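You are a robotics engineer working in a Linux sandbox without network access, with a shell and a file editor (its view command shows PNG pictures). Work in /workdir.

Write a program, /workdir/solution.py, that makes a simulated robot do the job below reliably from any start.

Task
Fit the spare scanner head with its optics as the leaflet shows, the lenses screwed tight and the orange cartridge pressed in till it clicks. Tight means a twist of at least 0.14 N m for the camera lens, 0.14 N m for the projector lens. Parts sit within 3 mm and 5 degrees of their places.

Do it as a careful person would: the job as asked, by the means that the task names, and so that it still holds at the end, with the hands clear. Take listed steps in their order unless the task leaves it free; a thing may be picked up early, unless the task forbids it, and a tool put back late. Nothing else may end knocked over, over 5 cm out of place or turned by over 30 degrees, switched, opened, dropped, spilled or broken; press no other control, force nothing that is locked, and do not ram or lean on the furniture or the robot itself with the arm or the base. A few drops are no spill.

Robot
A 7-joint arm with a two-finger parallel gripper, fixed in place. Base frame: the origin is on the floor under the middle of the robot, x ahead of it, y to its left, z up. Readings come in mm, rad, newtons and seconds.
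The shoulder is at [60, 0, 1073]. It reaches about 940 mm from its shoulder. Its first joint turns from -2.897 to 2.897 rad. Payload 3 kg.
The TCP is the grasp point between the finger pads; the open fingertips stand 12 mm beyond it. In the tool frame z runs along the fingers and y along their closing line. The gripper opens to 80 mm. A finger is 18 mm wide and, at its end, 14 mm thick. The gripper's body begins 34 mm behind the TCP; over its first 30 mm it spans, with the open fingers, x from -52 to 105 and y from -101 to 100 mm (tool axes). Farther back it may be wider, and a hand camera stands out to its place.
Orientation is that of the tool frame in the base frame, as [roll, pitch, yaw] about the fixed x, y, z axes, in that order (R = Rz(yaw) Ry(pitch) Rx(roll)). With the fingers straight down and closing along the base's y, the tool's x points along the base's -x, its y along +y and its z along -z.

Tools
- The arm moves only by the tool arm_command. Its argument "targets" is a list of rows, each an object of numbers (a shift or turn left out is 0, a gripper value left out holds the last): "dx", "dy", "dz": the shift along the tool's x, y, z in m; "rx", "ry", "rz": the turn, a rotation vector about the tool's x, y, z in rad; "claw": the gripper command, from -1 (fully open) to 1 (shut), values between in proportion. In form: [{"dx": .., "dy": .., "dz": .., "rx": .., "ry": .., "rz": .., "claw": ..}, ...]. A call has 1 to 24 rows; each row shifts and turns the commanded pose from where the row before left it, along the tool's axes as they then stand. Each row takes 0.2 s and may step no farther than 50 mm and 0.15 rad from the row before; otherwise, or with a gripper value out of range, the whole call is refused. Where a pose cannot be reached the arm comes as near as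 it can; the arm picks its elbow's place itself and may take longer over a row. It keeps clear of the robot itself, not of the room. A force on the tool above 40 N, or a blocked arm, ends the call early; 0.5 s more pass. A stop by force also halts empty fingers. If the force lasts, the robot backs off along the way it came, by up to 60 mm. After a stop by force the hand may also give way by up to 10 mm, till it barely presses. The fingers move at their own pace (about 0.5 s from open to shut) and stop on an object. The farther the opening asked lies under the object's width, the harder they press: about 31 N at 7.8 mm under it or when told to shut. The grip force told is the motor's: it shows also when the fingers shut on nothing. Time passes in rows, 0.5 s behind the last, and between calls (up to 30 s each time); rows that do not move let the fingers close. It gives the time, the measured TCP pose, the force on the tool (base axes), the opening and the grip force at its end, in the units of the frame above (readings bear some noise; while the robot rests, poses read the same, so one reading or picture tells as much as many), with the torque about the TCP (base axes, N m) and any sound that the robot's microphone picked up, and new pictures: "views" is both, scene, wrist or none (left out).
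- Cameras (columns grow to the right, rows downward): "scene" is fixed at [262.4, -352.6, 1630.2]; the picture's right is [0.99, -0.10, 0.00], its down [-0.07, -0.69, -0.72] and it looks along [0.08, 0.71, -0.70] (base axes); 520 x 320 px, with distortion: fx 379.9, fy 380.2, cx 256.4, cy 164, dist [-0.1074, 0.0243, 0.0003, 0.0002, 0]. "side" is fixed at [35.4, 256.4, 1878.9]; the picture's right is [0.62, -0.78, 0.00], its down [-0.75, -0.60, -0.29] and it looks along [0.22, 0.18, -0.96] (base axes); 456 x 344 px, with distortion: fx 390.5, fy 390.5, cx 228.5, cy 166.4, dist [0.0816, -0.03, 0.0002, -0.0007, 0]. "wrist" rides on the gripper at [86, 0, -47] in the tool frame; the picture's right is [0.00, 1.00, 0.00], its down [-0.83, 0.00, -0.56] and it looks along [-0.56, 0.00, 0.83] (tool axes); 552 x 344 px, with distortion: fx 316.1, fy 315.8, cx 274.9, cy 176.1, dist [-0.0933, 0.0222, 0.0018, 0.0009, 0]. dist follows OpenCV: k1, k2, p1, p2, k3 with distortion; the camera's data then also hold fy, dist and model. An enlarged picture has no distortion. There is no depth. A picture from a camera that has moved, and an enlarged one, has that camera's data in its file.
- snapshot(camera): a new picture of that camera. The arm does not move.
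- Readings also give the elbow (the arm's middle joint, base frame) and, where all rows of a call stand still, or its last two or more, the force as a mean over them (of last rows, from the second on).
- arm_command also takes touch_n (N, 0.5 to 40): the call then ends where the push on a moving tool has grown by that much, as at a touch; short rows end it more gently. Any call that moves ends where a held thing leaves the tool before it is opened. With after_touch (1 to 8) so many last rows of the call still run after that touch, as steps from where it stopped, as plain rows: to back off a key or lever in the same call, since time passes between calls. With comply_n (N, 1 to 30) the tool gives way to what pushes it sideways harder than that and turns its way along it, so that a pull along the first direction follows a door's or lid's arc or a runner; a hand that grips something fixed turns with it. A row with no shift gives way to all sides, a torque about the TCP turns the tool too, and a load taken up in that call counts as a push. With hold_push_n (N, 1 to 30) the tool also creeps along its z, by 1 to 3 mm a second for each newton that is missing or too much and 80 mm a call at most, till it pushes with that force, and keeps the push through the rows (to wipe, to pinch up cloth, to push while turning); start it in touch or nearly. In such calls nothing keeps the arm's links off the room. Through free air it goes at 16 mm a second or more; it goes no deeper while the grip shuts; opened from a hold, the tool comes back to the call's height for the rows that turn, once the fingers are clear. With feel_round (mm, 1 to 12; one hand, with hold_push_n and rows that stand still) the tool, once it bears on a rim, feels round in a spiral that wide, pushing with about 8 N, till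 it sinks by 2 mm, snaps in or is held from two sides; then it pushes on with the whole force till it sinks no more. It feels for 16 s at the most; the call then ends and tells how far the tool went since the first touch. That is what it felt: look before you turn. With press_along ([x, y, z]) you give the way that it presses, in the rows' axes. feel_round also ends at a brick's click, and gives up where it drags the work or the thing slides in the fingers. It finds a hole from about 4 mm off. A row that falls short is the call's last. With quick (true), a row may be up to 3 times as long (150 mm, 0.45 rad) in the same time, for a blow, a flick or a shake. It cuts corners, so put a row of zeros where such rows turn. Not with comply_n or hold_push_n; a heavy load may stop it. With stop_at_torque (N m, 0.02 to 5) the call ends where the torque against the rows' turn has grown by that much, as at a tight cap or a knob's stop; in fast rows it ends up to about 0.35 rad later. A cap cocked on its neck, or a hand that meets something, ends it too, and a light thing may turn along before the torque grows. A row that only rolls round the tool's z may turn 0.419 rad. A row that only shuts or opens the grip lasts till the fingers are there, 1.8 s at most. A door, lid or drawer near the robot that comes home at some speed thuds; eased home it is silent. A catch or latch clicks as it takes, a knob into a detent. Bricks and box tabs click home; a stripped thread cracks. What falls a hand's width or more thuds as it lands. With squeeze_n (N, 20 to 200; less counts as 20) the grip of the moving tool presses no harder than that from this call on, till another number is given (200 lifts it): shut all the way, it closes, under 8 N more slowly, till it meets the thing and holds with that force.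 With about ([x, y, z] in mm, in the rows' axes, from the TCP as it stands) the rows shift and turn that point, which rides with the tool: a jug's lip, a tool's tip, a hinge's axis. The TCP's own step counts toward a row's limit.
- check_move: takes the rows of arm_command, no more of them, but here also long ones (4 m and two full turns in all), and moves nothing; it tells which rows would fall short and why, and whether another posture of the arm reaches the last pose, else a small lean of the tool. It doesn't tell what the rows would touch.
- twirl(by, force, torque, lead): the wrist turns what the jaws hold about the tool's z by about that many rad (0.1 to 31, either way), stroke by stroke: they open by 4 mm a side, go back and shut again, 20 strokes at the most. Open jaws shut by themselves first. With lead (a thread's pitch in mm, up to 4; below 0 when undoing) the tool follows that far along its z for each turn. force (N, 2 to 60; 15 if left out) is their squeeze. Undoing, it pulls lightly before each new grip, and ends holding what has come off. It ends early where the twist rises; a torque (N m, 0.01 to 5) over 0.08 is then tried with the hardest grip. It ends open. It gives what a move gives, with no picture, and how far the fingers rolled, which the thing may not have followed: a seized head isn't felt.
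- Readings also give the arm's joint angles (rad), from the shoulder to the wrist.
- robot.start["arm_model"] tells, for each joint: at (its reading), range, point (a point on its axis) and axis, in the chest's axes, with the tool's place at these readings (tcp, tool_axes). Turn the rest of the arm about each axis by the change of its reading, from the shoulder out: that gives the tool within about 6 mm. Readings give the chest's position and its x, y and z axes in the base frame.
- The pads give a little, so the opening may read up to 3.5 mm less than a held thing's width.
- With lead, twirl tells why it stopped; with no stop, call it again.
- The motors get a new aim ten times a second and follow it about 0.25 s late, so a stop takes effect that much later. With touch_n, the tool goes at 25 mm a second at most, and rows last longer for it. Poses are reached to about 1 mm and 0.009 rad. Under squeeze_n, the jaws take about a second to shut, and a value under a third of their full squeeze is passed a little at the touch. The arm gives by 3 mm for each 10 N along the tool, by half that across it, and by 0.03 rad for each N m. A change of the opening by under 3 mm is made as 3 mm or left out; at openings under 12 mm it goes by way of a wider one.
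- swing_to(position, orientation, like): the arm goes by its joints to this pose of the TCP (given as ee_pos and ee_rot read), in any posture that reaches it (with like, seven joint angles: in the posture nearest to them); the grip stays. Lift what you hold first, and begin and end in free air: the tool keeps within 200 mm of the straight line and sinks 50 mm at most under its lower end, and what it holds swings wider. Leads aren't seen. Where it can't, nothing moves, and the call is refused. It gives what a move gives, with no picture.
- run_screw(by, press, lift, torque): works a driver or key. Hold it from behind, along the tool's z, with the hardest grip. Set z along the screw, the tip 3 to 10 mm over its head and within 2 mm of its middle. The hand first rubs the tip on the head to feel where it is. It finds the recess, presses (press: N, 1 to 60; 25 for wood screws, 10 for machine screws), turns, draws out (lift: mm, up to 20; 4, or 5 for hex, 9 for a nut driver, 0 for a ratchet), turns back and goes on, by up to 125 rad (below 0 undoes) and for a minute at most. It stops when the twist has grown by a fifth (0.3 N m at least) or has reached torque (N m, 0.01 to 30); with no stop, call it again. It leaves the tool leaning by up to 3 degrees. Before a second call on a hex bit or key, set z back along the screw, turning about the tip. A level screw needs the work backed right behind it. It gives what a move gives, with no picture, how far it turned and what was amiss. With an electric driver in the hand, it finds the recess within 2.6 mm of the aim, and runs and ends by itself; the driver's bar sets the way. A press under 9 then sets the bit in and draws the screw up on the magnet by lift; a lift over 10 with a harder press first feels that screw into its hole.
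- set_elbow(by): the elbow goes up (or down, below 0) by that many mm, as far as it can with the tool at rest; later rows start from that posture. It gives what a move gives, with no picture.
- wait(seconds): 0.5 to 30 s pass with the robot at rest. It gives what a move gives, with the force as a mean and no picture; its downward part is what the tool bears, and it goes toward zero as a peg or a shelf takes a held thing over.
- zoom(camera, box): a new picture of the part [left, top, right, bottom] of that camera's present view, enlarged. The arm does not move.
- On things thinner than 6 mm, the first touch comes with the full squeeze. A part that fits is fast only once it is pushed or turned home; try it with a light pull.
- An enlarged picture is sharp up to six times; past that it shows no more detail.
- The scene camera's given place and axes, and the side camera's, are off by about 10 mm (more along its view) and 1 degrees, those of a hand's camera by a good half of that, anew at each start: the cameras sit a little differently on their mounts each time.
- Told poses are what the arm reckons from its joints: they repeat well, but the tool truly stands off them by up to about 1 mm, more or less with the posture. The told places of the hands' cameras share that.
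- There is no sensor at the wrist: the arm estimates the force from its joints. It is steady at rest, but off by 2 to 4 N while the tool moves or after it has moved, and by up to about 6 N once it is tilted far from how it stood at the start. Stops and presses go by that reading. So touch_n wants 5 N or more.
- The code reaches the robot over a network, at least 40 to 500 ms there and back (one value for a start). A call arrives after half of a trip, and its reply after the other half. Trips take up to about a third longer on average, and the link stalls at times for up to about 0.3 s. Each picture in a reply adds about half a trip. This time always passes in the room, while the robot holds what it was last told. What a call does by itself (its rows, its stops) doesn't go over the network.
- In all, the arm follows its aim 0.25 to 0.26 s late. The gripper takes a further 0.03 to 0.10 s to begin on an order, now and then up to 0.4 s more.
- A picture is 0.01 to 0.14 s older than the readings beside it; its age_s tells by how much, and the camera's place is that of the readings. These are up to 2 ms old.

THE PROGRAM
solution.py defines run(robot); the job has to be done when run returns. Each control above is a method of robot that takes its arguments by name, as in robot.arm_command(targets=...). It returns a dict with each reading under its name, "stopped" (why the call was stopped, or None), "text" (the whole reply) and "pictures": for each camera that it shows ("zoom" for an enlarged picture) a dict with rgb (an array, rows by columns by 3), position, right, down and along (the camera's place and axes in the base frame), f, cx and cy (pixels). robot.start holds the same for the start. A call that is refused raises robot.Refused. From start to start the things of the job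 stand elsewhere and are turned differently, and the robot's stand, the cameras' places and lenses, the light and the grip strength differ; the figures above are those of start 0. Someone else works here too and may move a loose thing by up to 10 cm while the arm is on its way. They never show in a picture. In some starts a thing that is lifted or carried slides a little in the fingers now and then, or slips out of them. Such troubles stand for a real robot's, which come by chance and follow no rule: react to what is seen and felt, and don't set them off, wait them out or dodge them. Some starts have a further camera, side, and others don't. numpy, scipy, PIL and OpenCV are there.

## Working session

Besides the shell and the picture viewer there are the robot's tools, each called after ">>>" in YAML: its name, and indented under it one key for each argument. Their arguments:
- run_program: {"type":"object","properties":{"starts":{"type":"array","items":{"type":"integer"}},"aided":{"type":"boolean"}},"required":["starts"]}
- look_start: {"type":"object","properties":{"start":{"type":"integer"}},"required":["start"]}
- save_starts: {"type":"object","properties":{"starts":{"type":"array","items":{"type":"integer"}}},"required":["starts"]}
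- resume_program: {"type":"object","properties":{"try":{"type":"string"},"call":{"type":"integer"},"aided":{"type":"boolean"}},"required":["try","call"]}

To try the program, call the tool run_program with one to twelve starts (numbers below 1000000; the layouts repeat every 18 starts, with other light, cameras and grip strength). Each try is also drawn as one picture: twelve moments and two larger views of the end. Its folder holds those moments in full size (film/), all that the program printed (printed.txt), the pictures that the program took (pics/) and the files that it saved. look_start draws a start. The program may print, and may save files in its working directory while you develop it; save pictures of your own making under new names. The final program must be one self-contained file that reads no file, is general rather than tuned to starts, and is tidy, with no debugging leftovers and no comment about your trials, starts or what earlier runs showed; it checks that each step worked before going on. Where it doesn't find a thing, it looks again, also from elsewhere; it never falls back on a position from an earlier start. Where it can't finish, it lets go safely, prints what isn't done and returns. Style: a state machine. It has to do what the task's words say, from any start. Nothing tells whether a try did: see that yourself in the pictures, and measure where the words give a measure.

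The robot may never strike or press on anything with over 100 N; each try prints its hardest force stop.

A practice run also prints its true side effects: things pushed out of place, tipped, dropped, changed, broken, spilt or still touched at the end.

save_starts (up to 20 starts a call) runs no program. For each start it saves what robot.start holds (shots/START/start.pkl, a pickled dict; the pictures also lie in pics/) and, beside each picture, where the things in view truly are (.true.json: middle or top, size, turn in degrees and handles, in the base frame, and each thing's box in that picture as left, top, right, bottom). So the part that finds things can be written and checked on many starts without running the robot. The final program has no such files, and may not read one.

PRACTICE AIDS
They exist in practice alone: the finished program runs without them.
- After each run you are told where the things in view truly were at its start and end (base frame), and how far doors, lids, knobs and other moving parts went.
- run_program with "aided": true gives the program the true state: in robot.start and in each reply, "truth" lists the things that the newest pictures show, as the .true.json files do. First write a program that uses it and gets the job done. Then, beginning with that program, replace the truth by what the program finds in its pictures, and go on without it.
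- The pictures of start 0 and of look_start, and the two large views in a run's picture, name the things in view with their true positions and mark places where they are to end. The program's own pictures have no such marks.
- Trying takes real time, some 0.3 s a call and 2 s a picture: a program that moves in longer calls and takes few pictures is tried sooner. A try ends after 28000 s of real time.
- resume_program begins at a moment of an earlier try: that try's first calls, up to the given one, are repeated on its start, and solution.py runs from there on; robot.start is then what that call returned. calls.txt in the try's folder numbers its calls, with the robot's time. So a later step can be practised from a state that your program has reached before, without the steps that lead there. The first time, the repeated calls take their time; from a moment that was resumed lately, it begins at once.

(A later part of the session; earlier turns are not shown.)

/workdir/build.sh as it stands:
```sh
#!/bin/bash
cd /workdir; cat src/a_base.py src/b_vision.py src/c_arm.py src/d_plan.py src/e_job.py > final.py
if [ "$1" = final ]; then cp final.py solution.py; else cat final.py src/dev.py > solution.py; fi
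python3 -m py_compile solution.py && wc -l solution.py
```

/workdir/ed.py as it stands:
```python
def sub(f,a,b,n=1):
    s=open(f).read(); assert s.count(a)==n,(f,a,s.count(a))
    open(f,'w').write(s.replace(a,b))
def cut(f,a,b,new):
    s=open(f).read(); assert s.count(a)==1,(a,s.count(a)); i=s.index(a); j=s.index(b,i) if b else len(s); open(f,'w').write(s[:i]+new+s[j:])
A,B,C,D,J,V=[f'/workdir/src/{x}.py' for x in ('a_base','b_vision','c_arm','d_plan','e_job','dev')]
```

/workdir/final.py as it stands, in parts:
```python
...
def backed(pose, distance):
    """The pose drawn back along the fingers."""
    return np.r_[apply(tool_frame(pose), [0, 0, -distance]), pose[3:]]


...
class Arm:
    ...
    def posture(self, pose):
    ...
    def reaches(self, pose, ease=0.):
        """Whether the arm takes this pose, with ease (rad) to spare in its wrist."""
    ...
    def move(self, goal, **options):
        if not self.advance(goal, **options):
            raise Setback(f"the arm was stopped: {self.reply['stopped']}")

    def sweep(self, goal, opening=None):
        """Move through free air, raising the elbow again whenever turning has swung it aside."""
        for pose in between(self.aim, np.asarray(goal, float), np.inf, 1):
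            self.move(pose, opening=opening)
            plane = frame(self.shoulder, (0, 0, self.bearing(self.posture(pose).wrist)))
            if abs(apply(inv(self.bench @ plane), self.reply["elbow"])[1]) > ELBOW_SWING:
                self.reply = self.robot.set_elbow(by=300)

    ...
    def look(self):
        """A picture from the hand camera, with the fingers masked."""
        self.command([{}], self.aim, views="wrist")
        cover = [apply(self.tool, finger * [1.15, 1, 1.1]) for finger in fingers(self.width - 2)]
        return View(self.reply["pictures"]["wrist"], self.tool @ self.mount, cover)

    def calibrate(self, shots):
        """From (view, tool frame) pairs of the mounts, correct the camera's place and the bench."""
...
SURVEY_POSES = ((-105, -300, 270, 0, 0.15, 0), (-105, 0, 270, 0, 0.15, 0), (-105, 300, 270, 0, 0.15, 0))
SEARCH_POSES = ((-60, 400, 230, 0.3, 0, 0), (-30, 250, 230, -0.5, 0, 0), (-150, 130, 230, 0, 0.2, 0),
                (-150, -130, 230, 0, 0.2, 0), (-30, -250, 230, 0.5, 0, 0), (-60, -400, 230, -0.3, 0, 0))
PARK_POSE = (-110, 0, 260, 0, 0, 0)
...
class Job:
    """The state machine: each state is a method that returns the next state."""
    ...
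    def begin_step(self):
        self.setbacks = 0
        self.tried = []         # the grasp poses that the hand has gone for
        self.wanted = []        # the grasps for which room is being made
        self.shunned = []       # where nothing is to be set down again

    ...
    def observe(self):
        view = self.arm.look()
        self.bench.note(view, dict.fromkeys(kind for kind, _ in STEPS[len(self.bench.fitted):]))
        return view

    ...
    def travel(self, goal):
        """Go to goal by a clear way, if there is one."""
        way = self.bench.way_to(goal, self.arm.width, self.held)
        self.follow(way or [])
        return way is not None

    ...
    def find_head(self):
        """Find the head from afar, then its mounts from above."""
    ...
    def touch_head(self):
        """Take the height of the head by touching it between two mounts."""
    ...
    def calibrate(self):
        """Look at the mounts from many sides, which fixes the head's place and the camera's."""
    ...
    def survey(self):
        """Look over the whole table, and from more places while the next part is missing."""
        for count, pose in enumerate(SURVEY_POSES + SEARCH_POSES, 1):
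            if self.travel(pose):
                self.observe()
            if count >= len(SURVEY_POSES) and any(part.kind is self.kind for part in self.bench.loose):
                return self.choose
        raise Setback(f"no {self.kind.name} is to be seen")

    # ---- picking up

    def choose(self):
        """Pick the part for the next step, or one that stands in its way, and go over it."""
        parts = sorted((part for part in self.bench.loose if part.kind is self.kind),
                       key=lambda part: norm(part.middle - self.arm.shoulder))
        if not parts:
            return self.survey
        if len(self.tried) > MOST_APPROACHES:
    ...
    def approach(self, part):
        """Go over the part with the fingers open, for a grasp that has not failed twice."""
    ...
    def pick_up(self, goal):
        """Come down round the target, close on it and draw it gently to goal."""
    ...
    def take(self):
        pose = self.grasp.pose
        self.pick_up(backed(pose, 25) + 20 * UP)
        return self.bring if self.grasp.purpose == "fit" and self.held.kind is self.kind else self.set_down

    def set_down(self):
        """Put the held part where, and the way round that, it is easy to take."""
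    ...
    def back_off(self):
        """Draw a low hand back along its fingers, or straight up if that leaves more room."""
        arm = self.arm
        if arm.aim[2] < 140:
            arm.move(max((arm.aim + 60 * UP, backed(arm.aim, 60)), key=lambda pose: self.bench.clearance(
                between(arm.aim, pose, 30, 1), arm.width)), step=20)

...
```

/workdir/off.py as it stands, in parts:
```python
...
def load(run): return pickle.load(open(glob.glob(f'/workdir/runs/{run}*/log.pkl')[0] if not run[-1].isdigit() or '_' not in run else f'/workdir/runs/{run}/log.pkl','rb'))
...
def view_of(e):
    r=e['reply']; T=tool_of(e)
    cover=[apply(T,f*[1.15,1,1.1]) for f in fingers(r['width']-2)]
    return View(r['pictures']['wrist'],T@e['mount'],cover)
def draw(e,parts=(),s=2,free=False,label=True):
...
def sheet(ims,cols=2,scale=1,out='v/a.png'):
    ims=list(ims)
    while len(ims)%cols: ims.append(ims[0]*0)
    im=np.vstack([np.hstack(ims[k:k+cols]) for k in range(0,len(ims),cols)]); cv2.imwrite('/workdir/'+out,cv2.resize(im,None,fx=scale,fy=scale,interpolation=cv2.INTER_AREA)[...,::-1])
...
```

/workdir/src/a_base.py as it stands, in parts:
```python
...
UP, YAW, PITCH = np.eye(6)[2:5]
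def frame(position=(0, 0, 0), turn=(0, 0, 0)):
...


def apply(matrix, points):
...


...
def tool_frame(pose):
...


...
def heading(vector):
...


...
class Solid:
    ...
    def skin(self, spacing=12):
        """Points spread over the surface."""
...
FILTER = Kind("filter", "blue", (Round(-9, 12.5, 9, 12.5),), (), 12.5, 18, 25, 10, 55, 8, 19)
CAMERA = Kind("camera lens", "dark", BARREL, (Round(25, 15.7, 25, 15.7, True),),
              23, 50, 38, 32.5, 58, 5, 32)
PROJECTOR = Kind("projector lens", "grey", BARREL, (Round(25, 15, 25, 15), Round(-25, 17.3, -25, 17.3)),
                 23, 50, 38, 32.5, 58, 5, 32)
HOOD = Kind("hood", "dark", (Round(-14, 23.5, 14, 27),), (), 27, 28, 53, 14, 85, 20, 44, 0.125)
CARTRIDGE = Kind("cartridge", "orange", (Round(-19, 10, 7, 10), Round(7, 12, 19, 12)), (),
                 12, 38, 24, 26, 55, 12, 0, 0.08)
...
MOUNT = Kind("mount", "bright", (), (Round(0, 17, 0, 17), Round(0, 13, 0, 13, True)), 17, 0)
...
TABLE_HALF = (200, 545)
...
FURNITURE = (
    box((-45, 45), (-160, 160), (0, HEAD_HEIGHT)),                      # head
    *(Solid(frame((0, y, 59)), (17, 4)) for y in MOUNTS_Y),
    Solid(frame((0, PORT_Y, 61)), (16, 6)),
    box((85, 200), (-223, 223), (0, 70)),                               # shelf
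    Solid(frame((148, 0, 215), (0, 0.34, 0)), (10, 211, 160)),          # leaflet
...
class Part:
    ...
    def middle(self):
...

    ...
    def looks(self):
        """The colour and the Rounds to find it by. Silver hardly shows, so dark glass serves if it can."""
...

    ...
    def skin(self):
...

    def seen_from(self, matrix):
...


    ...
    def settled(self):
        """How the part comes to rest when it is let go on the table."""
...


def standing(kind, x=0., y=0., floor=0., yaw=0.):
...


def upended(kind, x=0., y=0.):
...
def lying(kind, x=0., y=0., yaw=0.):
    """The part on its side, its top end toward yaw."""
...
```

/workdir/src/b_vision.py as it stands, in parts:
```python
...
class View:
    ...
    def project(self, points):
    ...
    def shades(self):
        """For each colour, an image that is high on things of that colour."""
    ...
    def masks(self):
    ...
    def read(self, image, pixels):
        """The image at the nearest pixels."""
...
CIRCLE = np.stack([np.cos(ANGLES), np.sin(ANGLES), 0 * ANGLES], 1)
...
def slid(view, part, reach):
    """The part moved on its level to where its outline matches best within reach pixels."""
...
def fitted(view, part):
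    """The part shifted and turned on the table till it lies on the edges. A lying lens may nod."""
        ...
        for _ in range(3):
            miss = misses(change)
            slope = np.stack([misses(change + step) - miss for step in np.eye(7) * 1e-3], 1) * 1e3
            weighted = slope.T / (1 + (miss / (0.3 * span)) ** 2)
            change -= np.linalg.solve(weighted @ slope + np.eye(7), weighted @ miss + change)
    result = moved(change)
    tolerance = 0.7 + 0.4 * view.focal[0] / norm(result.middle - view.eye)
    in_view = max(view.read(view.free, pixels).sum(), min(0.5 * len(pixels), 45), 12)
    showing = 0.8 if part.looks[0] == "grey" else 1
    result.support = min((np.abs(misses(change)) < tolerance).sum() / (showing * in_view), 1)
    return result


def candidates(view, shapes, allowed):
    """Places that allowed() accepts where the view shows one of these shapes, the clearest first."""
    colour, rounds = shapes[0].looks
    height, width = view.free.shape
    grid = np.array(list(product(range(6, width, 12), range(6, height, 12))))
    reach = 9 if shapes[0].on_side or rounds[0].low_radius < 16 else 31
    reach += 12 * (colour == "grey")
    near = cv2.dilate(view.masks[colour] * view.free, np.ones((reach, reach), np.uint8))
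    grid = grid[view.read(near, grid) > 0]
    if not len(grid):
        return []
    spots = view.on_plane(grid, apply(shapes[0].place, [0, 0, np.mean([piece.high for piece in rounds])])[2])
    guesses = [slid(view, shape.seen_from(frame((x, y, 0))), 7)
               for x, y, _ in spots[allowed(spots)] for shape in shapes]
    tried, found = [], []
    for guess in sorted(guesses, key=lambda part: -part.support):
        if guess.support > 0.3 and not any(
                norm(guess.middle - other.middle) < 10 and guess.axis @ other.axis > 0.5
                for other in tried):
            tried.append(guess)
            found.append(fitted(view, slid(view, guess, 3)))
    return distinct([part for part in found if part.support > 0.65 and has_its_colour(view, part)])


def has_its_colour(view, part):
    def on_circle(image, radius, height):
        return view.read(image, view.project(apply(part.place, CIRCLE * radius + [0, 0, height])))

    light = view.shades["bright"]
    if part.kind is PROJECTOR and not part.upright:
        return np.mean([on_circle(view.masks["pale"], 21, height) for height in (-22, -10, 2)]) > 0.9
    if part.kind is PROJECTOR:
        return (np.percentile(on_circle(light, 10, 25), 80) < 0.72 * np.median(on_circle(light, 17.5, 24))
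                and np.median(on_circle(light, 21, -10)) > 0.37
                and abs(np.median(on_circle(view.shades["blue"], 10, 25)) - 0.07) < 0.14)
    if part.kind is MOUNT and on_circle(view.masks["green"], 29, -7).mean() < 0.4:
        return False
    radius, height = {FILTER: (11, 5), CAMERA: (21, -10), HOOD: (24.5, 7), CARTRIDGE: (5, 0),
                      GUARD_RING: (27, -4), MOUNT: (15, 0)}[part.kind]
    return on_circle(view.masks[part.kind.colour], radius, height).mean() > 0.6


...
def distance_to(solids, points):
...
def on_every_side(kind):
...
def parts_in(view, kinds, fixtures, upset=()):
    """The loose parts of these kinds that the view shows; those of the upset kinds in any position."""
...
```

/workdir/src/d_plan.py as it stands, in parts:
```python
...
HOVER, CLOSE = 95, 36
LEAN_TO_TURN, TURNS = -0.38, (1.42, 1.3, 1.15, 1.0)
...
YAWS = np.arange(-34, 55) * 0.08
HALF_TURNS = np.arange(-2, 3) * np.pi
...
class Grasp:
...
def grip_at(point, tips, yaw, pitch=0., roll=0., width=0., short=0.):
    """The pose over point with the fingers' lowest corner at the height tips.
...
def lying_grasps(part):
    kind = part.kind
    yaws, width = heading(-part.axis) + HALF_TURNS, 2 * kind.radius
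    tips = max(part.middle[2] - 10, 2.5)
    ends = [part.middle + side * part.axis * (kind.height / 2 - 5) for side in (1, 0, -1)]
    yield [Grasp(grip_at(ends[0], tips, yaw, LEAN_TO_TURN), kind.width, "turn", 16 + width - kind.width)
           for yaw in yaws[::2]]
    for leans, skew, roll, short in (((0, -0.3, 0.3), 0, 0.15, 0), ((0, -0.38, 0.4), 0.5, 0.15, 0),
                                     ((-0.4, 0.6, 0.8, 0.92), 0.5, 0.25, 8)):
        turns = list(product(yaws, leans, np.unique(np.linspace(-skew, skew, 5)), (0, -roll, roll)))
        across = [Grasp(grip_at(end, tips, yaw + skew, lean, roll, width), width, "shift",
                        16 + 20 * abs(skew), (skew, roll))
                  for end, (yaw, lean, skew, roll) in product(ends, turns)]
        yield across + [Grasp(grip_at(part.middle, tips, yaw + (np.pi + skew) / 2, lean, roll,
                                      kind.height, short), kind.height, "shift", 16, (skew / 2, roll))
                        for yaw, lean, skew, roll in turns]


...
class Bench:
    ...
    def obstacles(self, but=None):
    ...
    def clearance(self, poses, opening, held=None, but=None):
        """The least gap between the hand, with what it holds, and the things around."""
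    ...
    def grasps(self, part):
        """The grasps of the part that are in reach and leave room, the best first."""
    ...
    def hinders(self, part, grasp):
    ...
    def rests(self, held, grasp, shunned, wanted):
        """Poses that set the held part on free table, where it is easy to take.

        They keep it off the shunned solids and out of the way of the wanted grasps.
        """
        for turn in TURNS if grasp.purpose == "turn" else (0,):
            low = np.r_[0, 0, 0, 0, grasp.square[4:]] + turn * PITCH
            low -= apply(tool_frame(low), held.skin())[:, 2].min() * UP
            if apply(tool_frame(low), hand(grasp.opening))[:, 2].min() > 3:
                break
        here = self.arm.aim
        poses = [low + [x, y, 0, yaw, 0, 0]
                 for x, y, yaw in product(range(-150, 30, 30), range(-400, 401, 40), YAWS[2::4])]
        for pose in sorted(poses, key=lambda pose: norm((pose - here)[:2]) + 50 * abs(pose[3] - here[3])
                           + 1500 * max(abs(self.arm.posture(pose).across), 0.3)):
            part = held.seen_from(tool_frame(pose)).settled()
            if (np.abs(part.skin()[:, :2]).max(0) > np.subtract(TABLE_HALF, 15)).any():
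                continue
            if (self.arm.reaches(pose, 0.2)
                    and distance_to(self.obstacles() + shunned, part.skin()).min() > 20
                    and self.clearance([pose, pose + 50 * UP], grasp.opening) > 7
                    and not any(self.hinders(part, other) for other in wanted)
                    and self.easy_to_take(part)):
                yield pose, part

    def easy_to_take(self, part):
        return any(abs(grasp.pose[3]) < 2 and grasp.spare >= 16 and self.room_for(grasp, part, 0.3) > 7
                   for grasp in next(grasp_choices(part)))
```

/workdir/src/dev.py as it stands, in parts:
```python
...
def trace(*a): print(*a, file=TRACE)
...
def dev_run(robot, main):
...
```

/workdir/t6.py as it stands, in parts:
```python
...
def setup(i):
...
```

```bash
cd /workdir && cat > e15.py <<'EOF'
from ed import *
cut(B,'''def has_its_colour(view, part):''','''    if part.kind is MOUNT and''','''def looks_right(view, part):
    """Whether what lies inside the outline has the colour of the part."""
    def on_circle(image, radius, height):
        return view.read(image, view.project(apply(part.place, CIRCLE * radius + [0, 0, height])))

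    light = view.shades["bright"]
    if part.kind is PROJECTOR and not part.upright:
        return (part.support > 0.8 and on_circle(view.masks["grey"], 18, -15).mean() > 0.35
                and np.mean([on_circle(view.masks["pale"], 21, height) for height in (-22, -10, 2)]) > 0.9)
    if part.kind is PROJECTOR:
        return (part.support > 0.88 and np.median(on_circle(light, 21, -10)) > 0.37
                and np.percentile(on_circle(light, 10, 25), 80) < 0.72 * np.median(on_circle(light, 17.5, 24))
                and abs(np.median(on_circle(view.shades["blue"], 10, 25)) - 0.07) < 0.14)
''')
sub(B,'has_its_colour(','looks_right(')
sub(D,'''           for yaw in yaws[::2]]''','''           for yaw in yaws[::2]]''')
EOF
python3 e15.py && cat > src/x3.py <<'EOF'

def sabotage(j, part, times):
    """Turn the part over by quarter turns, using the truth to follow it."""
    arm, bench = j.arm, j.bench
    global grasp_choices
    keep = grasp_choices
    def wrong(p):
        k = p.kind
        if p.upright:
            yield [Grasp(grip_at(p.middle, k.tips - 5 * (k in (FILTER, HOOD)), yaw, LEAN_TO_TURN), k.width, "turn") for yaw in YAWS]
        elif p.on_side and times > 0:
            end = p.middle - p.axis * (k.height / 2 - 8)
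            yield [Grasp(grip_at(end, max(p.middle[2] - 10, 2.5), yaw, LEAN_TO_TURN), 2 * k.body[0].low_radius + 2 * (k is HOOD), "turn", 22) for yaw in (heading(p.axis) + HALF_TURNS)[::2]]
        else:
            yield from keep(p)
    grasp_choices = wrong
    try:
        while times:
            k = part.kind
            if not j.approach(part): print('no approach', k.name); return part
            j.tried = []; times -= 1
            bench.loose = [p for p in bench.loose if p is not part]
            arm.move(backed(j.grasp.pose, CLOSE)); j.pick_up(backed(j.grasp.pose, 25) + 20 * UP); j.set_down()
            part = bench.loose[-1]
            arm.move(arm.aim + 30 * UP); arm.sweep(np.r_[arm.aim[:2], 170, arm.aim[3], 0, 0]); arm.look()
            t = min(arm.reply['truth'], key=lambda t: norm(apply(inv(arm.bench), t['centre']) - part.middle))
            c = apply(inv(arm.bench), t['centre'])
            print(k.name, 'truth', c, t['tilt'])
            part.place[:2, 3] = c[:2]
    finally:
        grasp_choices = keep
    return part
def run(robot):
    def main(proxy):
        j = proxy.job = Job(proxy); arm = j.arm
        j.find_head(); j.touch_head(); j.calibrate(); j.survey()
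        for kind, times in PLAN:
            part = min((p for p in j.bench.loose if p.kind is kind and (p.upright or kind is CARTRIDGE)), key=lambda p: norm(p.middle[:2] - (-150, 0)) + 3 * max(p.middle[0], 0))
            try: sabotage(j, part, times)
            except Setback as e:
                print('sabotage', e); j.back_off()
                if j.holding: j.grasp.purpose = "shift"; j.set_down()
        trace('#### sabotage done')
        j.bench.loose = []; j.bench.upset = {k for k, _ in PLAN}; j.begin_step(); j.find_head = j.survey; j.run()
    dev_run(robot, main)
EOF
cat > t28.py <<'EOF'
exec(open('/workdir/t6.py').read().split("if __name__")[0])
arm,b,parts=setup(9); b.loose=parts; arm.aim=np.array(PARK_POSE,float)
for k in (HOOD,CAMERA,FILTER,CARTRIDGE):
  for p in (upended(k,-100,-320),lying(k,-100,-320,2.5)):
    b.loose=[q for q in parts if norm(q.middle[:2]-p.middle[:2])>110]
    g=next(b.grasps(p)); held=p.seen_from(inv(tool_frame(g.square))); arm.aim=g.pose+40*UP
    r=next(b.rests(held,g,[],[]),None); print(k.name,p.axis,g.purpose,g.pose,g.width,r and (r[0],r[1].middle,r[1].axis))
EOF
python3 t28.py
```

```text
hood [ 0. -0. -1.] turn [-100.   -320.     23.48   -0.32   -0.38    0.  ] 50.5 (array([-120.  , -400.  ,   30.13,    0.32,    1.04,    0.  ]), array([-128.9 , -402.95,   25.25]), array([-0.94, -0.31,  0.12]))
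hood [-0.79  0.59  0.12] turn [-107.15 -314.66   29.73   -0.64   -0.38    0.  ] 53 (array([-120.  , -320.  ,   27.54,   -0.96,    0.92,    0.  ]), array([-121.11, -318.42,   14.  ]), array([0., 0., 1.]))
camera lens [ 0. -0. -1.] turn [-100.   -320.     46.98   -0.32   -0.38    0.  ] 46 (array([ -90.  , -320.  ,   30.34,    0.64,    0.92,    0.  ]), array([-106.99, -332.65,   23.  ]), array([-0.8, -0.6,  0. ]))
camera lens [-0.8  0.6  0. ] turn [-116.02 -308.03   27.48   -0.64   -0.38    0.  ] 38 (array([-150.  , -320.  ,   48.62,   -0.64,    1.04,    0.  ]), array([-151.14, -319.15,   25.  ]), array([0., 0., 1.]))
filter [ 0. -0. -1.] turn [-100.   -320.     19.48   -0.32   -0.38    0.  ] 25.0 (array([ -90.  , -400.  ,   19.25,    0.32,    0.77,    0.  ]), array([ -99.08, -403.01,   12.5 ]), array([-0.95, -0.31,  0.  ]))
filter [-0.8  0.6  0. ] turn [-103.2  -317.61   16.98   -0.64   -0.38    0.  ] 25 (array([ -90.  , -320.  ,   18.8 ,   -0.64,    0.77,    0.  ]), array([ -91.97, -318.53,    9.  ]), array([0., 0., 1.]))
cartridge [ 0. -0. -1.] turn [-100.   -320.     40.48   -0.32   -0.38    0.  ] 20 (array([-120.  , -320.  ,   22.27,    0.64,    0.92,    0.  ]), array([-136.6 , -332.36,   11.52]), array([-0.8 , -0.6 ,  0.08]))
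cartridge [-0.8   0.6   0.08] turn [-111.18 -311.65   16.98   -0.64   -0.38    0.  ] 24 (array([-150.  , -280.  ,   34.24,   -0.64,    1.04,    0.  ]), array([-152.65, -278.03,   19.  ]), array([0., 0., 1.]))
```

```bash
cd /workdir && sed -i 's/        j.find_head(); j.touch_head(); j.calibrate(); j.survey()/        PLAN = PLANS[int(abs(robot.start["ee_pos"][0] + robot.start["ee_pos"][1]) * 10) % len(PLANS)]; print([(k.name, n) for k, n in PLAN])\n&/' src/x3.py && cat > sab.sh <<'EOF'
#!/bin/bash
cd /workdir; cat src/a_base.py src/b_vision.py src/c_arm.py src/d_plan.py src/e_job.py src/dev.py src/x3.py > solution.py; echo "PLANS = $1" >> solution.py; python3 -m py_compile solution.py
EOF
./sab.sh "[[(PROJECTOR,2),(HOOD,2),(FILTER,1)],[(PROJECTOR,1),(CAMERA,2),(CARTRIDGE,1)],[(CAMERA,1),(HOOD,1),(PROJECTOR,2)]]"
```

```text
(no output)
```

>>> run_program:
  starts: [9,12,4,10,8,0]
  aided: true

```text
start 9: the program ran to its end; ended at 1215 s after 604 calls; force stops 0; side effects: none; picture: runs/025_start9/film.png
truly, at the start (base frame, mm): blue filter middle [178.0, 744.0, 749.0], turned 160.0 degrees; lens hood middle [509.0, 270.0, 754.0], turned 137.0 degrees; blue filter middle [224.0, 513.0, 749.0], turned 128.0 degrees; lens hood middle [618.0, 112.0, 754.0], turned -16.0 degrees; blue filter middle [119.0, 680.0, 749.0], turned -76.0 degrees; lens hood middle [640.0, 309.0, 754.0], turned 7.0 degrees; yellow lens guard middle [386.0, 384.0, 752.0], turned -40.0 degrees; camera lens middle [330.0, 749.0, 765.0], turned 63.0 degrees; projector lens middle [272.0, 680.0, 765.0], turned 66.0 degrees; camera lens middle [178.0, 627.0, 765.0], turned -126.0 degrees; drying cartridge middle [540.0, 163.0, 751.0], turned 117.0 degrees
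truly, at the end (base frame, mm): blue filter middle [495.0, 424.0, 804.0], turned 160.0 degrees; lens hood middle [367.0, 551.0, 839.0], turned -120.0 degrees; blue filter middle [367.0, 551.0, 804.0], turned 128.0 degrees; lens hood middle [432.0, 488.0, 839.0], turned -16.0 degrees; blue filter middle [431.0, 488.0, 804.0], turned -76.0 degrees; lens hood middle [495.0, 424.0, 839.0], turned -43.0 degrees; yellow lens guard middle [432.0, 488.0, 807.0], turned -45.0 degrees; camera lens middle [495.0, 424.0, 820.0], turned 173.0 degrees; projector lens middle [431.0, 488.0, 820.0], turned -174.0 degrees; camera lens middle [368.0, 551.0, 820.0], turned -35.0 degrees; drying cartridge middle [541.0, 378.0, 814.0], turned 88.0 degrees; leaflet middle [550.0, 572.0, 958.0], turned -45.0 degrees; spare scanner head middle [449.0, 470.0, 773.0], turned -45.0 degrees
[('camera lens', 1), ('hood', 1), ('projector lens', 2)]
sabotage the fingers did not close on the camera lens
hood truth [-124.66 -191.41   25.5 ] 84
projector lens truth [-138.98  339.64   22.5 ] 90
projector lens truth [-149.65  280.96   24.5 ] 180
The head is fitted.
real 1436 cpu 359 09:51:40

start 12: the program ran to its end; ended at 1684 s after 679 calls; force stops 0; side effects: none; picture: runs/025_start12/film.png
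truly, at the start (base frame, mm): blue filter middle [122.0, 586.0, 749.0], turned 161.0 degrees; lens hood middle [530.0, 196.0, 754.0], turned -140.0 degrees; blue filter middle [147.0, 644.0, 749.0], turned 39.0 degrees; lens hood middle [748.0, 145.0, 754.0], turned 24.0 degrees; blue filter middle [202.0, 586.0, 749.0], turned -154.0 degrees; lens hood middle [698.0, 297.0, 754.0], turned 98.0 degrees; yellow lens guard middle [401.0, 352.0, 752.0], turned -43.0 degrees; camera lens middle [296.0, 584.0, 765.0], turned 4.0 degrees; projector lens middle [268.0, 497.0, 765.0], turned -106.0 degrees; camera lens middle [311.0, 722.0, 765.0], turned 122.0 degrees; drying cartridge middle [345.0, 319.0, 751.0], turned 155.0 degrees; leaflet middle [584.0, 534.0, 958.0], turned -45.0 degrees; spare scanner head middle [484.0, 435.0, 773.0], turned -45.0 degrees
truly, at the end (base frame, mm): blue filter middle [403.0, 516.0, 804.0], turned 165.0 degrees; lens hood middle [403.0, 516.0, 839.0], turned 36.0 degrees; blue filter middle [530.0, 389.0, 804.0], turned 38.0 degrees; lens hood middle [467.0, 453.0, 839.0], turned 24.0 degrees; blue filter middle [466.0, 453.0, 804.0], turned -154.0 degrees; lens hood middle [530.0, 389.0, 839.0], turned 21.0 degrees; yellow lens guard middle [467.0, 452.0, 807.0], turned -45.0 degrees; camera lens middle [403.0, 516.0, 820.0], turned -120.0 degrees; projector lens middle [466.0, 452.0, 820.0], turned -38.0 degrees; camera lens middle [530.0, 389.0, 820.0], turned -156.0 degrees; drying cartridge middle [576.0, 343.0, 814.0], turned 147.0 degrees; leaflet middle [584.0, 534.0, 958.0], turned -45.0 degrees; spare scanner head middle [484.0, 435.0, 773.0], turned -45.0 degrees
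[('camera lens', 1), ('hood', 1), ('projector lens', 2)]
camera lens truth [-124.29 -298.81   22.4 ] 90
hood truth [-150.58 -394.23   25.4 ] 84
projector lens truth [-147.65  217.41   22.4 ] 90
projector lens truth [-150.39  281.05   24.4 ] 180
The head is fitted.
real 1932 cpu 562 09:51:21

start 4: the program ran to its end; ended at 1246 s after 581 calls; force stops 0; side effects: none; picture: runs/025_start4/film.png
truly, at the start (base frame, mm): blue filter middle [96.0, 702.0, 749.0], turned -145.0 degrees; lens hood middle [553.0, 277.0, 754.0], turned 32.0 degrees; blue filter middle [93.0, 422.0, 749.0], turned -127.0 degrees; lens hood middle [639.0, 169.0, 754.0], turned 105.0 degrees; blue filter middle [112.0, 483.0, 749.0], turned -15.0 degrees; lens hood middle [511.0, 149.0, 754.0], turned -32.0 degrees; yellow lens guard middle [272.0, 360.0, 752.0], turned -43.0 degrees; camera lens middle [144.0, 546.0, 765.0], turned -164.0 degrees; projector lens middle [6.0, 741.0, 765.0], turned 114.0 degrees; camera lens middle [68.0, 623.0, 765.0], turned 74.0 degrees; drying cartridge middle [441.0, 231.0, 751.0], turned -150.0 degrees; spare scanner head middle [343.0, 435.0, 773.0], turned -45.0 degrees
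truly, at the end (base frame, mm): blue filter middle [388.0, 389.0, 804.0], turned -145.0 degrees; lens hood middle [325.0, 453.0, 839.0], turned -9.0 degrees; blue filter middle [261.0, 516.0, 804.0], turned -127.0 degrees; lens hood middle [389.0, 389.0, 839.0], turned 105.0 degrees; blue filter middle [325.0, 452.0, 804.0], turned -15.0 degrees; lens hood middle [262.0, 516.0, 839.0], turned -1.0 degrees; yellow lens guard middle [326.0, 453.0, 807.0], turned -45.0 degrees; camera lens middle [261.0, 516.0, 820.0], turned 32.0 degrees; projector lens middle [325.0, 452.0, 820.0], turned 151.0 degrees; camera lens middle [389.0, 389.0, 820.0], turned 143.0 degrees; drying cartridge middle [435.0, 343.0, 814.0], turned 22.0 degrees; leaflet middle [442.0, 534.0, 958.0], turned -45.0 degrees; spare scanner head middle [343.0, 435.0, 773.0], turned -45.0 degrees
[('camera lens', 1), ('hood', 1), ('projector lens', 2)]
camera lens truth [-147.09 -376.59   22.1 ] 90
sabotage there is no free place for the hood
sabotage there is no free place for the projector lens
The head is fitted.
real 1455 cpu 358 09:51:21

start 10: the program ran to its end; ended at 3002 s after 597 calls; force stops 0; side effects: none; picture: runs/025_start10/film.png
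truly, at the start (base frame, mm): blue filter middle [418.0, 615.0, 749.0], turned -74.0 degrees; lens hood middle [832.0, 313.0, 754.0], turned 124.0 degrees; blue filter middle [390.0, 486.0, 749.0], turned 44.0 degrees; lens hood middle [751.0, 262.0, 754.0], turned -20.0 degrees; blue filter middle [284.0, 719.0, 749.0], turned -160.0 degrees; lens hood middle [635.0, 197.0, 754.0], turned -173.0 degrees; yellow lens guard middle [456.0, 330.0, 752.0], turned -45.0 degrees; camera lens middle [329.0, 449.0, 765.0], turned 60.0 degrees; projector lens middle [372.0, 664.0, 765.0], turned 3.0 degrees; camera lens middle [313.0, 596.0, 765.0], turned 3.0 degrees; drying cartridge middle [718.0, 126.0, 751.0], turned -27.0 degrees
truly, at the end (base frame, mm): blue filter middle [474.0, 517.0, 804.0], turned -10.0 degrees; lens hood middle [832.0, 313.0, 754.0], turned 124.0 degrees; blue filter middle [736.0, 50.0, 753.0], turned 26.0 degrees; lens hood middle [751.0, 262.0, 754.0], turned -20.0 degrees; blue filter middle [538.0, 453.0, 804.0], turned -160.0 degrees; lens hood middle [653.0, 206.0, 754.0], turned -14.0 degrees; yellow lens guard middle [456.0, 330.0, 752.0], turned -45.0 degrees; camera lens middle [329.0, 449.0, 765.0], turned 60.0 degrees; projector lens middle [220.0, 557.0, 765.0], turned -92.0 degrees; camera lens middle [313.0, 596.0, 765.0], turned 3.0 degrees; drying cartridge middle [718.0, 126.0, 751.0], turned -27.0 degrees; leaflet middle [654.0, 534.0, 958.0], turned -45.0 degrees; spare scanner head middle [555.0, 435.0, 773.0], turned -45.0 degrees
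[('projector lens', 2), ('hood', 2), ('filter', 1)]
projector lens truth [-132.02  379.22   22.8 ] 90
projector lens truth [-149.81  323.4    24.8 ] 180
hood truth [-148.17 -249.36   25.8 ] 84
hood truth [ -92.98 -231.09   13.8 ] 180
filter truth [-144.95 -399.98   12.8 ] 90
survey: no filter is to be seen
survey: no filter is to be seen
survey: no filter is to be seen
survey: no filter is to be seen
survey: no filter is to be seen
survey: no filter is to be seen
survey: no filter is to be seen
survey: no filter is to be seen
survey: no filter is to be seen
survey: no filter is to be seen
survey: no filter is to be seen
Not done: filter, camera lens, projector lens, camera lens, guard, hood, hood, hood, cartridge
real 4145 cpu 2360 09:51:21

start 8: the program ran to its end; ended at 1365 s after 602 calls; force stops 0; side effects: none; picture: runs/025_start8/film.png
truly, at the start (base frame, mm): blue filter middle [355.0, 712.0, 749.0], turned -19.0 degrees; lens hood middle [592.0, 249.0, 754.0], turned 122.0 degrees; blue filter middle [309.0, 666.0, 749.0], turned -66.0 degrees; lens hood middle [858.0, 272.0, 754.0], turned 141.0 degrees; blue filter middle [279.0, 612.0, 749.0], turned 18.0 degrees; lens hood middle [684.0, 177.0, 754.0], turned -168.0 degrees; yellow lens guard middle [466.0, 383.0, 752.0], turned -42.0 degrees; camera lens middle [303.0, 491.0, 765.0], turned 138.0 degrees; projector lens middle [374.0, 631.0, 765.0], turned 95.0 degrees; camera lens middle [217.0, 700.0, 765.0], turned 106.0 degrees; drying cartridge middle [632.0, 122.0, 751.0], turned 27.0 degrees
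truly, at the end (base frame, mm): blue filter middle [566.0, 424.0, 804.0], turned -12.0 degrees; lens hood middle [438.0, 552.0, 839.0], turned 123.0 degrees; blue filter middle [502.0, 488.0, 804.0], turned -61.0 degrees; lens hood middle [566.0, 424.0, 839.0], turned 141.0 degrees; blue filter middle [438.0, 551.0, 804.0], turned 5.0 degrees; lens hood middle [502.0, 488.0, 839.0], turned -168.0 degrees; yellow lens guard middle [502.0, 488.0, 807.0], turned -45.0 degrees; camera lens middle [438.0, 551.0, 820.0], turned -137.0 degrees; projector lens middle [502.0, 488.0, 820.0], turned 47.0 degrees; camera lens middle [565.0, 424.0, 820.0], turned 174.0 degrees; drying cartridge middle [611.0, 378.0, 814.0], turned 78.0 degrees; leaflet middle [619.0, 570.0, 958.0], turned -45.0 degrees; spare scanner head middle [519.0, 470.0, 773.0], turned -45.0 degrees
[('projector lens', 1), ('camera lens', 2), ('cartridge', 1)]
projector lens truth [-128.42  340.71   23.4 ] 90
sabotage there is no free place for the camera lens
no approach cartridge
bring: the arm was stopped: stopped in row 2: the held thing left the tool; the commanded pose is now the measured one
The head is fitted.
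real 1472 cpu 335 09:51:21

start 0: the program ran to its end; ended at 1242 s after 634 calls; force stops 0; side effects: none; picture: runs/025_start0/film.png
truly, at the start (base frame, mm): blue filter middle [98.0, 796.0, 749.0], turned 40.0 degrees; lens hood middle [672.0, 114.0, 754.0], turned 137.0 degrees; blue filter middle [185.0, 694.0, 749.0], turned -174.0 degrees; lens hood middle [681.0, 220.0, 754.0], turned 163.0 degrees; blue filter middle [69.0, 646.0, 749.0], turned -105.0 degrees; lens hood middle [592.0, 261.0, 754.0], turned -145.0 degrees; yellow lens guard middle [356.0, 259.0, 752.0], turned -34.0 degrees; camera lens middle [134.0, 463.0, 765.0], turned 73.0 degrees; projector lens middle [208.0, 619.0, 765.0], turned -10.0 degrees; camera lens middle [93.0, 568.0, 765.0], turned -152.0 degrees; drying cartridge middle [500.0, 122.0, 751.0], turned -119.0 degrees
truly, at the end (base frame, mm): blue filter middle [425.0, 354.0, 804.0], turned 45.0 degrees; lens hood middle [296.0, 481.0, 839.0], turned -72.0 degrees; blue filter middle [361.0, 417.0, 804.0], turned -174.0 degrees; lens hood middle [424.0, 353.0, 839.0], turned 163.0 degrees; blue filter middle [297.0, 481.0, 804.0], turned -147.0 degrees; lens hood middle [360.0, 417.0, 839.0], turned 138.0 degrees; yellow lens guard middle [361.0, 418.0, 807.0], turned -45.0 degrees; camera lens middle [424.0, 353.0, 820.0], turned -61.0 degrees; projector lens middle [360.0, 417.0, 820.0], turned 95.0 degrees; camera lens middle [297.0, 481.0, 820.0], turned -82.0 degrees; drying cartridge middle [470.0, 308.0, 814.0], turned 51.0 degrees; leaflet middle [478.0, 499.0, 958.0], turned -45.0 degrees; spare scanner head middle [378.0, 399.0, 773.0], turned -45.0 degrees
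[('camera lens', 1), ('hood', 1), ('projector lens', 2)]
camera lens truth [-143.36 -338.96   22.6 ] 90
hood truth [ -89.03 -392.11   25.6 ] 84
sabotage there is no free place for the projector lens
The head is fitted.
real 1442 cpu 384 09:51:37
```

```bash
cd /workdir; grep -n "loose\|####\|target\|!!" runs/025_start10/trace.txt | head -24 | cut -c1-260; cat > t29.py <<'EOF'
from off import *
L=load('025_start10'); ims=[]
for e in L:
    if e['state']!='survey' or e['n']<130: continue
    v=view_of(e); c=np.array([-145,-400,12.5]); q=v.project(c)
    if 10<q[0]<540 and 10<q[1]<330 and len(ims)<4:
        best=max((fitted(v,slid(v,p.seen_from(frame((-145,-400,0))),3)) for p in on_every_side(FILTER)),key=lambda p:p.support)
        up=fitted(v,slid(v,standing(FILTER,-145,-400),3))
        print(e['n'],norm(c-v.eye).round(),best.middle,best.axis,best.support,looks_right(v,best),up.support,[(p.middle,p.axis,p.support) for p in parts_in(v,[FILTER],FURNITURE,[FILTER])])
        ims.append(draw(e,[best],s=1.5))
sheet(ims,2)
EOF
python3 t29.py
```

```text
43:   loose [('filt', 10, 393), ('came', -149, 170), ('came', -57, 285), ('proj', 33, 292), ('filt', 31, 225), ('filt', -80, 153), ('guar', -144, -4), ('hood', 16, -261), ('hood', -112, -224), ('hood', 109, -283), ('cart', -104, -333)]
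151:#### sabotage done
169:   loose [('filt', 10, 393), ('filt', 31, 225), ('came', -149, 170), ('came', -57, 285), ('proj', -150, 324), ('guar', -144, -4), ('hood', 16, -260), ('hood', 109, -282), ('hood', -92, -230), ('cart', -104, -333)]
183:   target filter [ 30.28 224.91   9.  ] [0. 0. 1.] fit [ 30.28 224.91  22.    -1.12   0.     0.  ] 25 16
219:   target filter [ 10.18 392.38   9.  ] [0. 0. 1.] fit [ 10.18 392.38  22.     0.     0.     0.  ] 25 16
289:   !! Setback('no filter is to be seen')
338:   !! Setback('no filter is to be seen')
387:   !! Setback('no filter is to be seen')
436:   !! Setback('no filter is to be seen')
485:   !! Setback('no filter is to be seen')
534:   !! Setback('no filter is to be seen')
583:   !! Setback('no filter is to be seen')
632:   !! Setback('no filter is to be seen')
681:   !! Setback('no filter is to be seen')
730:   !! Setback('no filter is to be seen')
778:   !! Setback('no filter is to be seen')
137 331.0 [-145.15 -399.86   12.5 ] [0.31 0.95 0.  ] 0.6538461538461539 True 0.34615384615384615 []
194 331.0 [-145.37 -400.5    12.5 ] [0.39 0.92 0.  ] 0.6730769230769231 True 0.38461538461538464 []
230 331.0 [-144.9  -400.07   12.5 ] [0.3  0.95 0.  ] 0.6346153846153846 True 0.3269230769230769 []
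267 331.0 [-144.75 -400.09   12.5 ] [0.32 0.95 0.  ] 0.6730769230769231 True 0.34615384615384615 []
```

View /workdir/v/a.png

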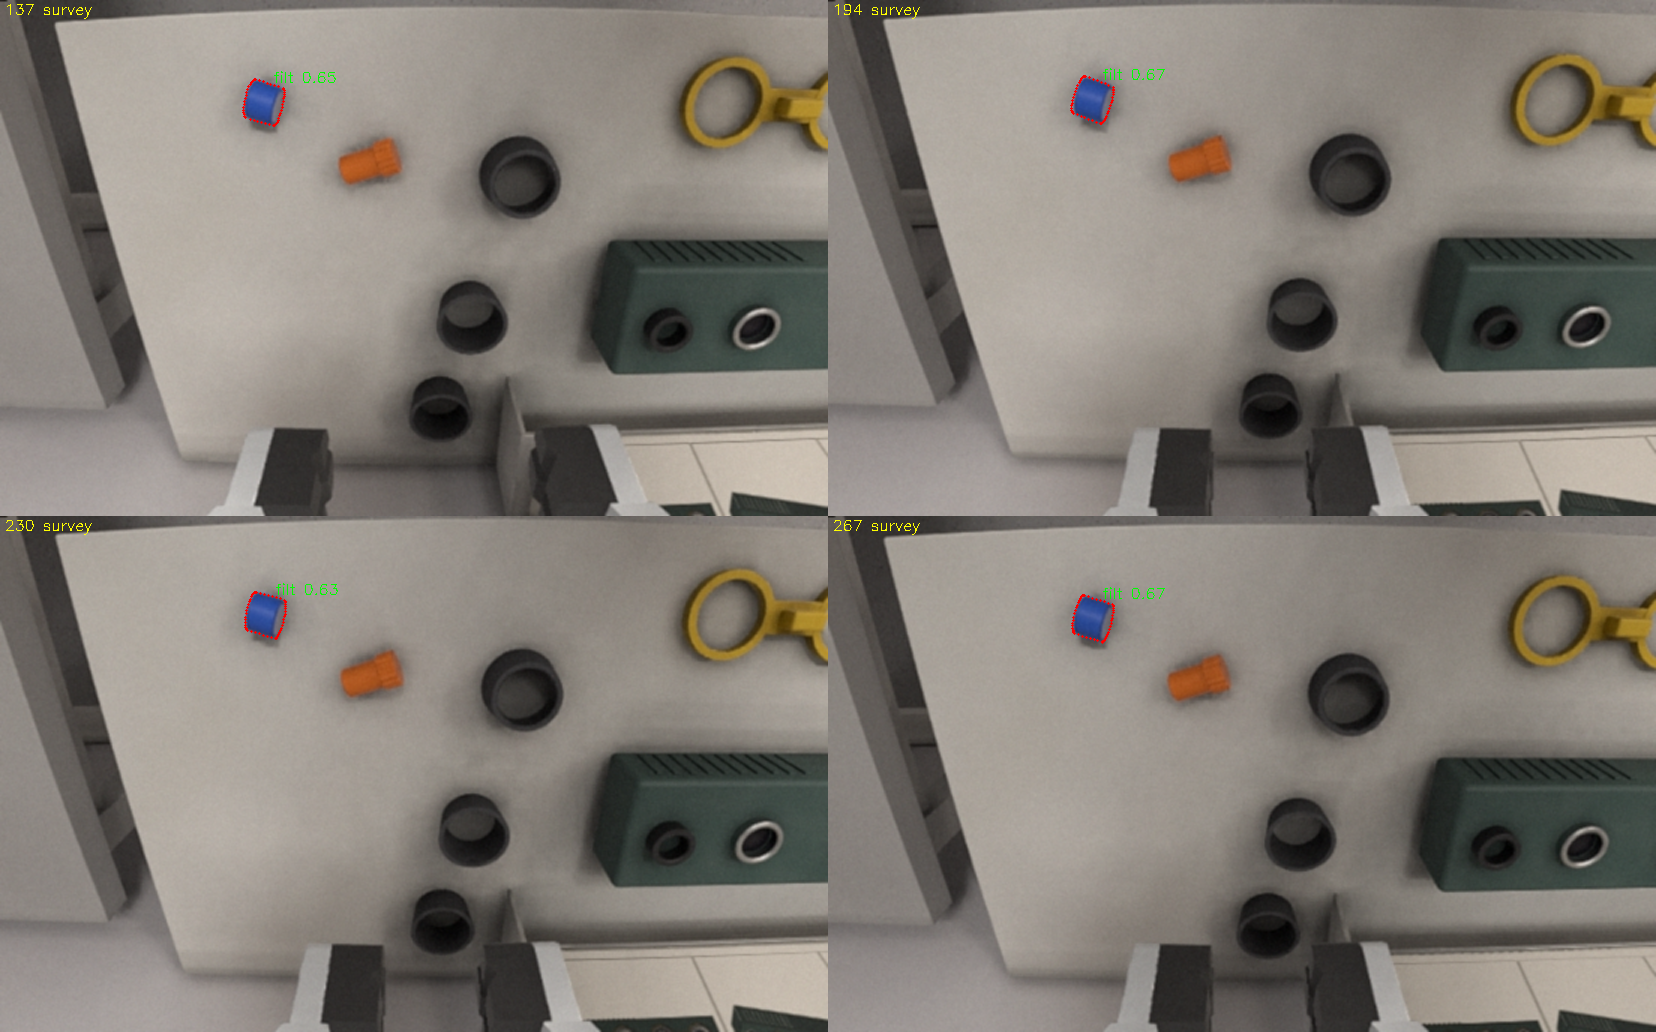

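```bash
cd /workdir && cat > e16.py <<'EOF'
from ed import *
sub(B,'''    showing = 0.8 if part.looks[0] == "grey" else 1
''','''    faint = part.looks[0] == "grey" or (part.kind is FILTER and part.on_side)
''')
sub(B,'''.sum() / (showing * in_view), 1)''','''.sum() / in_view * (1.25 if faint else 1), 1)''')
cut(J,'SEARCH_POSES = ','PARK_POSE','''SEARCH_POSES = ((-150, 400, 230, 0, 0.2, 0), (-60, 400, 230, 0.3, 0, 0), (-30, 250, 230, -0.5, 0, 0),
                (-150, 130, 230, 0, 0.2, 0), (-150, -130, 230, 0, 0.2, 0), (-30, -250, 230, 0.5, 0, 0),
                (-60, -400, 230, -0.3, 0, 0), (-150, -400, 230, 0, 0.2, 0))
''')
cut(J,'''        for count, pose in enumerate(SURVEY_POSES''','''    # ---- picking up''','''        turned = [np.add(pose, turn * YAW) for turn in (0, 0.7, -0.7) for pose in SEARCH_POSES]
        for count, pose in enumerate((*SURVEY_POSES, *turned), 1):
            if self.travel(pose):
                self.observe()
            if count >= len(SURVEY_POSES):
                if any(part.kind is self.kind for part in self.bench.loose):
                    return self.choose
                self.bench.upset.add(self.kind)
        print(f"survey: no {self.kind.name} is to be seen")
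        return self.give_up

''')
cut(D,'''        for pose in sorted(poses, key=lambda pose: norm((pose - here)''','''    def easy_to_take''','''        awkward = []
        for pose in sorted(poses, key=lambda pose: norm((pose - here)[:2]) + 50 * abs(pose[3] - here[3])
                           + 1500 * max(abs(self.arm.posture(pose).across), 0.3)):
            part = held.seen_from(tool_frame(pose)).settled()
            if (self.arm.reaches(pose, 0.2)
                    and (np.abs(part.skin()[:, :2]) < np.subtract(TABLE_HALF, 15)).all()
                    and distance_to(self.obstacles() + shunned, part.skin()).min() > 20
                    and self.clearance([pose, pose + 50 * UP], grasp.opening) > 7
                    and not any(self.hinders(part, other) for other in wanted)):
                if self.easy_to_take(part):
                    yield pose, part
                else:
                    awkward.append((pose, part))
        yield from awkward

''')
sub(D,'''on free table, where it is easy to take.''','''on free table, first those where it is easy to take.''')
EOF
python3 e16.py && ./build.sh && for f in runs/01[4-9]*/trace.txt runs/025*/trace.txt; do grep -H -B1 "held thing left" $f | cut -c6-150 | grep -v "^$"; done | grep -v "==\|check" | cut -c1-140
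```

```text
1530 solution.py
015_start17/trace.txt-      truth camera lens [-132.5  452.8   25.8] 0 in tool [-1.37 -0.19 17.62]
015_start17/trace.txt:  #266 t366 n3 [-133.6 451.6 82.5 | -0.000 0.001 -0.004] F[-0.4, 2.2, -0.3] Tz-0.03 w0.0 q7 1.00  row 3: the held thin
015_start17/trace.txt:   !! Setback('the arm was stopped: stopped in row 3: the held thing left the tool; the commanded pose is now the meas
015_start2/trace.txt-      truth yellow lens guard [-108.    43.8   12. ] 0 in tool [-1.15 45.22 15.23]
015_start2/trace.txt:  #346 t520 n3 [-107.7 -1.6 72.1 | -0.005 0.000 -0.002] F[0.3, 2.1, -1.5] Tz-0.07 w0.0 q7 0.29  row 3: the held thing l
015_start2/trace.txt:   !! Setback('the arm was stopped: stopped in row 3: the held thing left the tool; the commanded pose is now the measu
016_start23/trace.txt-  #84 t124 n3 [-110.5 289.4 101.0 | -0.958 0.002 0.001] F[-0.5, -1.2, -0.4] Tz-0.24 w23.9 q7 1.47   
016_start23/trace.txt:  #85 t126 n8 [-110.9 19.1 100.4 | -0.231 0.003 -0.002] F[-0.7, -0.9, -0.2] Tz-0.17 w0.0 q7 0.30  row 7: the held thin
016_start23/trace.txt:   !! Setback('the arm was stopped: stopped in row 7: the held thing left the tool; the commanded pose is now the meas
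016_start36/trace.txt:  #148 t269 n4 [-88.3 120.4 167.1 | 0.640 -0.005 0.004] F[2.2, 0.8, 0.0] Tz0.15 w0.0 q7 -0.23  row 4: the held thing l
016_start36/trace.txt:   !! Setback('the arm was stopped: stopped in row 4: the held thing left the tool; the commanded pose is now the meas
016_start40/trace.txt-  #350 t532 n1 [-150.8 -39.1 27.1 | 1.565 0.000 -0.002] F[-3.5, 1.1, 1.4] Tz0.08 w11.5 q7 -1.02   
016_start40/trace.txt:  #351 t533 n2 [-151.8 -39.4 67.0 | 1.563 -0.000 -0.002] F[-2.0, 1.2, -0.3] Tz-0.07 w0.0 q7 -1.19  row 2: the held thi
016_start40/trace.txt:   !! Setback('the arm was stopped: stopped in row 2: the held thing left the tool; the commanded pose is now the meas
019_start36/trace.txt-  #102 t155 n1 [0.1 399.9 22.0 | 0.002 0.002 0.004] F[0.3, 0.2, -0.7] Tz0.1 w24.1 q7 0.75   
019_start36/trace.txt:  #103 t158 n12 [0.0 399.8 60.1 | 0.002 0.002 0.004] F[1.3, -0.1, 0.5] Tz0.02 w0.0 q7 0.75 {'touch_n': 8} row 11: the 
019_start36/trace.txt-  #221 t338 n1 [36.1 275.6 44.1 | -0.002 0.000 -0.002] F[1.7, 0.8, -1.0] Tz-0.17 w37.1 q7 0.56   
019_start36/trace.txt:  #222 t340 n12 [35.5 275.6 84.4 | -0.002 0.000 -0.002] F[0.5, -0.1, -1.3] Tz0.0 w0.0 q7 0.56 {'touch_n': 8} row 11: t
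025_start8/trace.txt:  #420 t1021 n2 [-150.4 -79.9 149.9 | 1.570 -0.000 -0.002] F[-0.2, -0.2, -0.4] Tz0.0 w0.0 q7 -1.81  row 2: the held thi
025_start8/trace.txt:   !! Setback('the arm was stopped: stopped in row 2: the held thing left the tool; the commanded pose is now the measu
```

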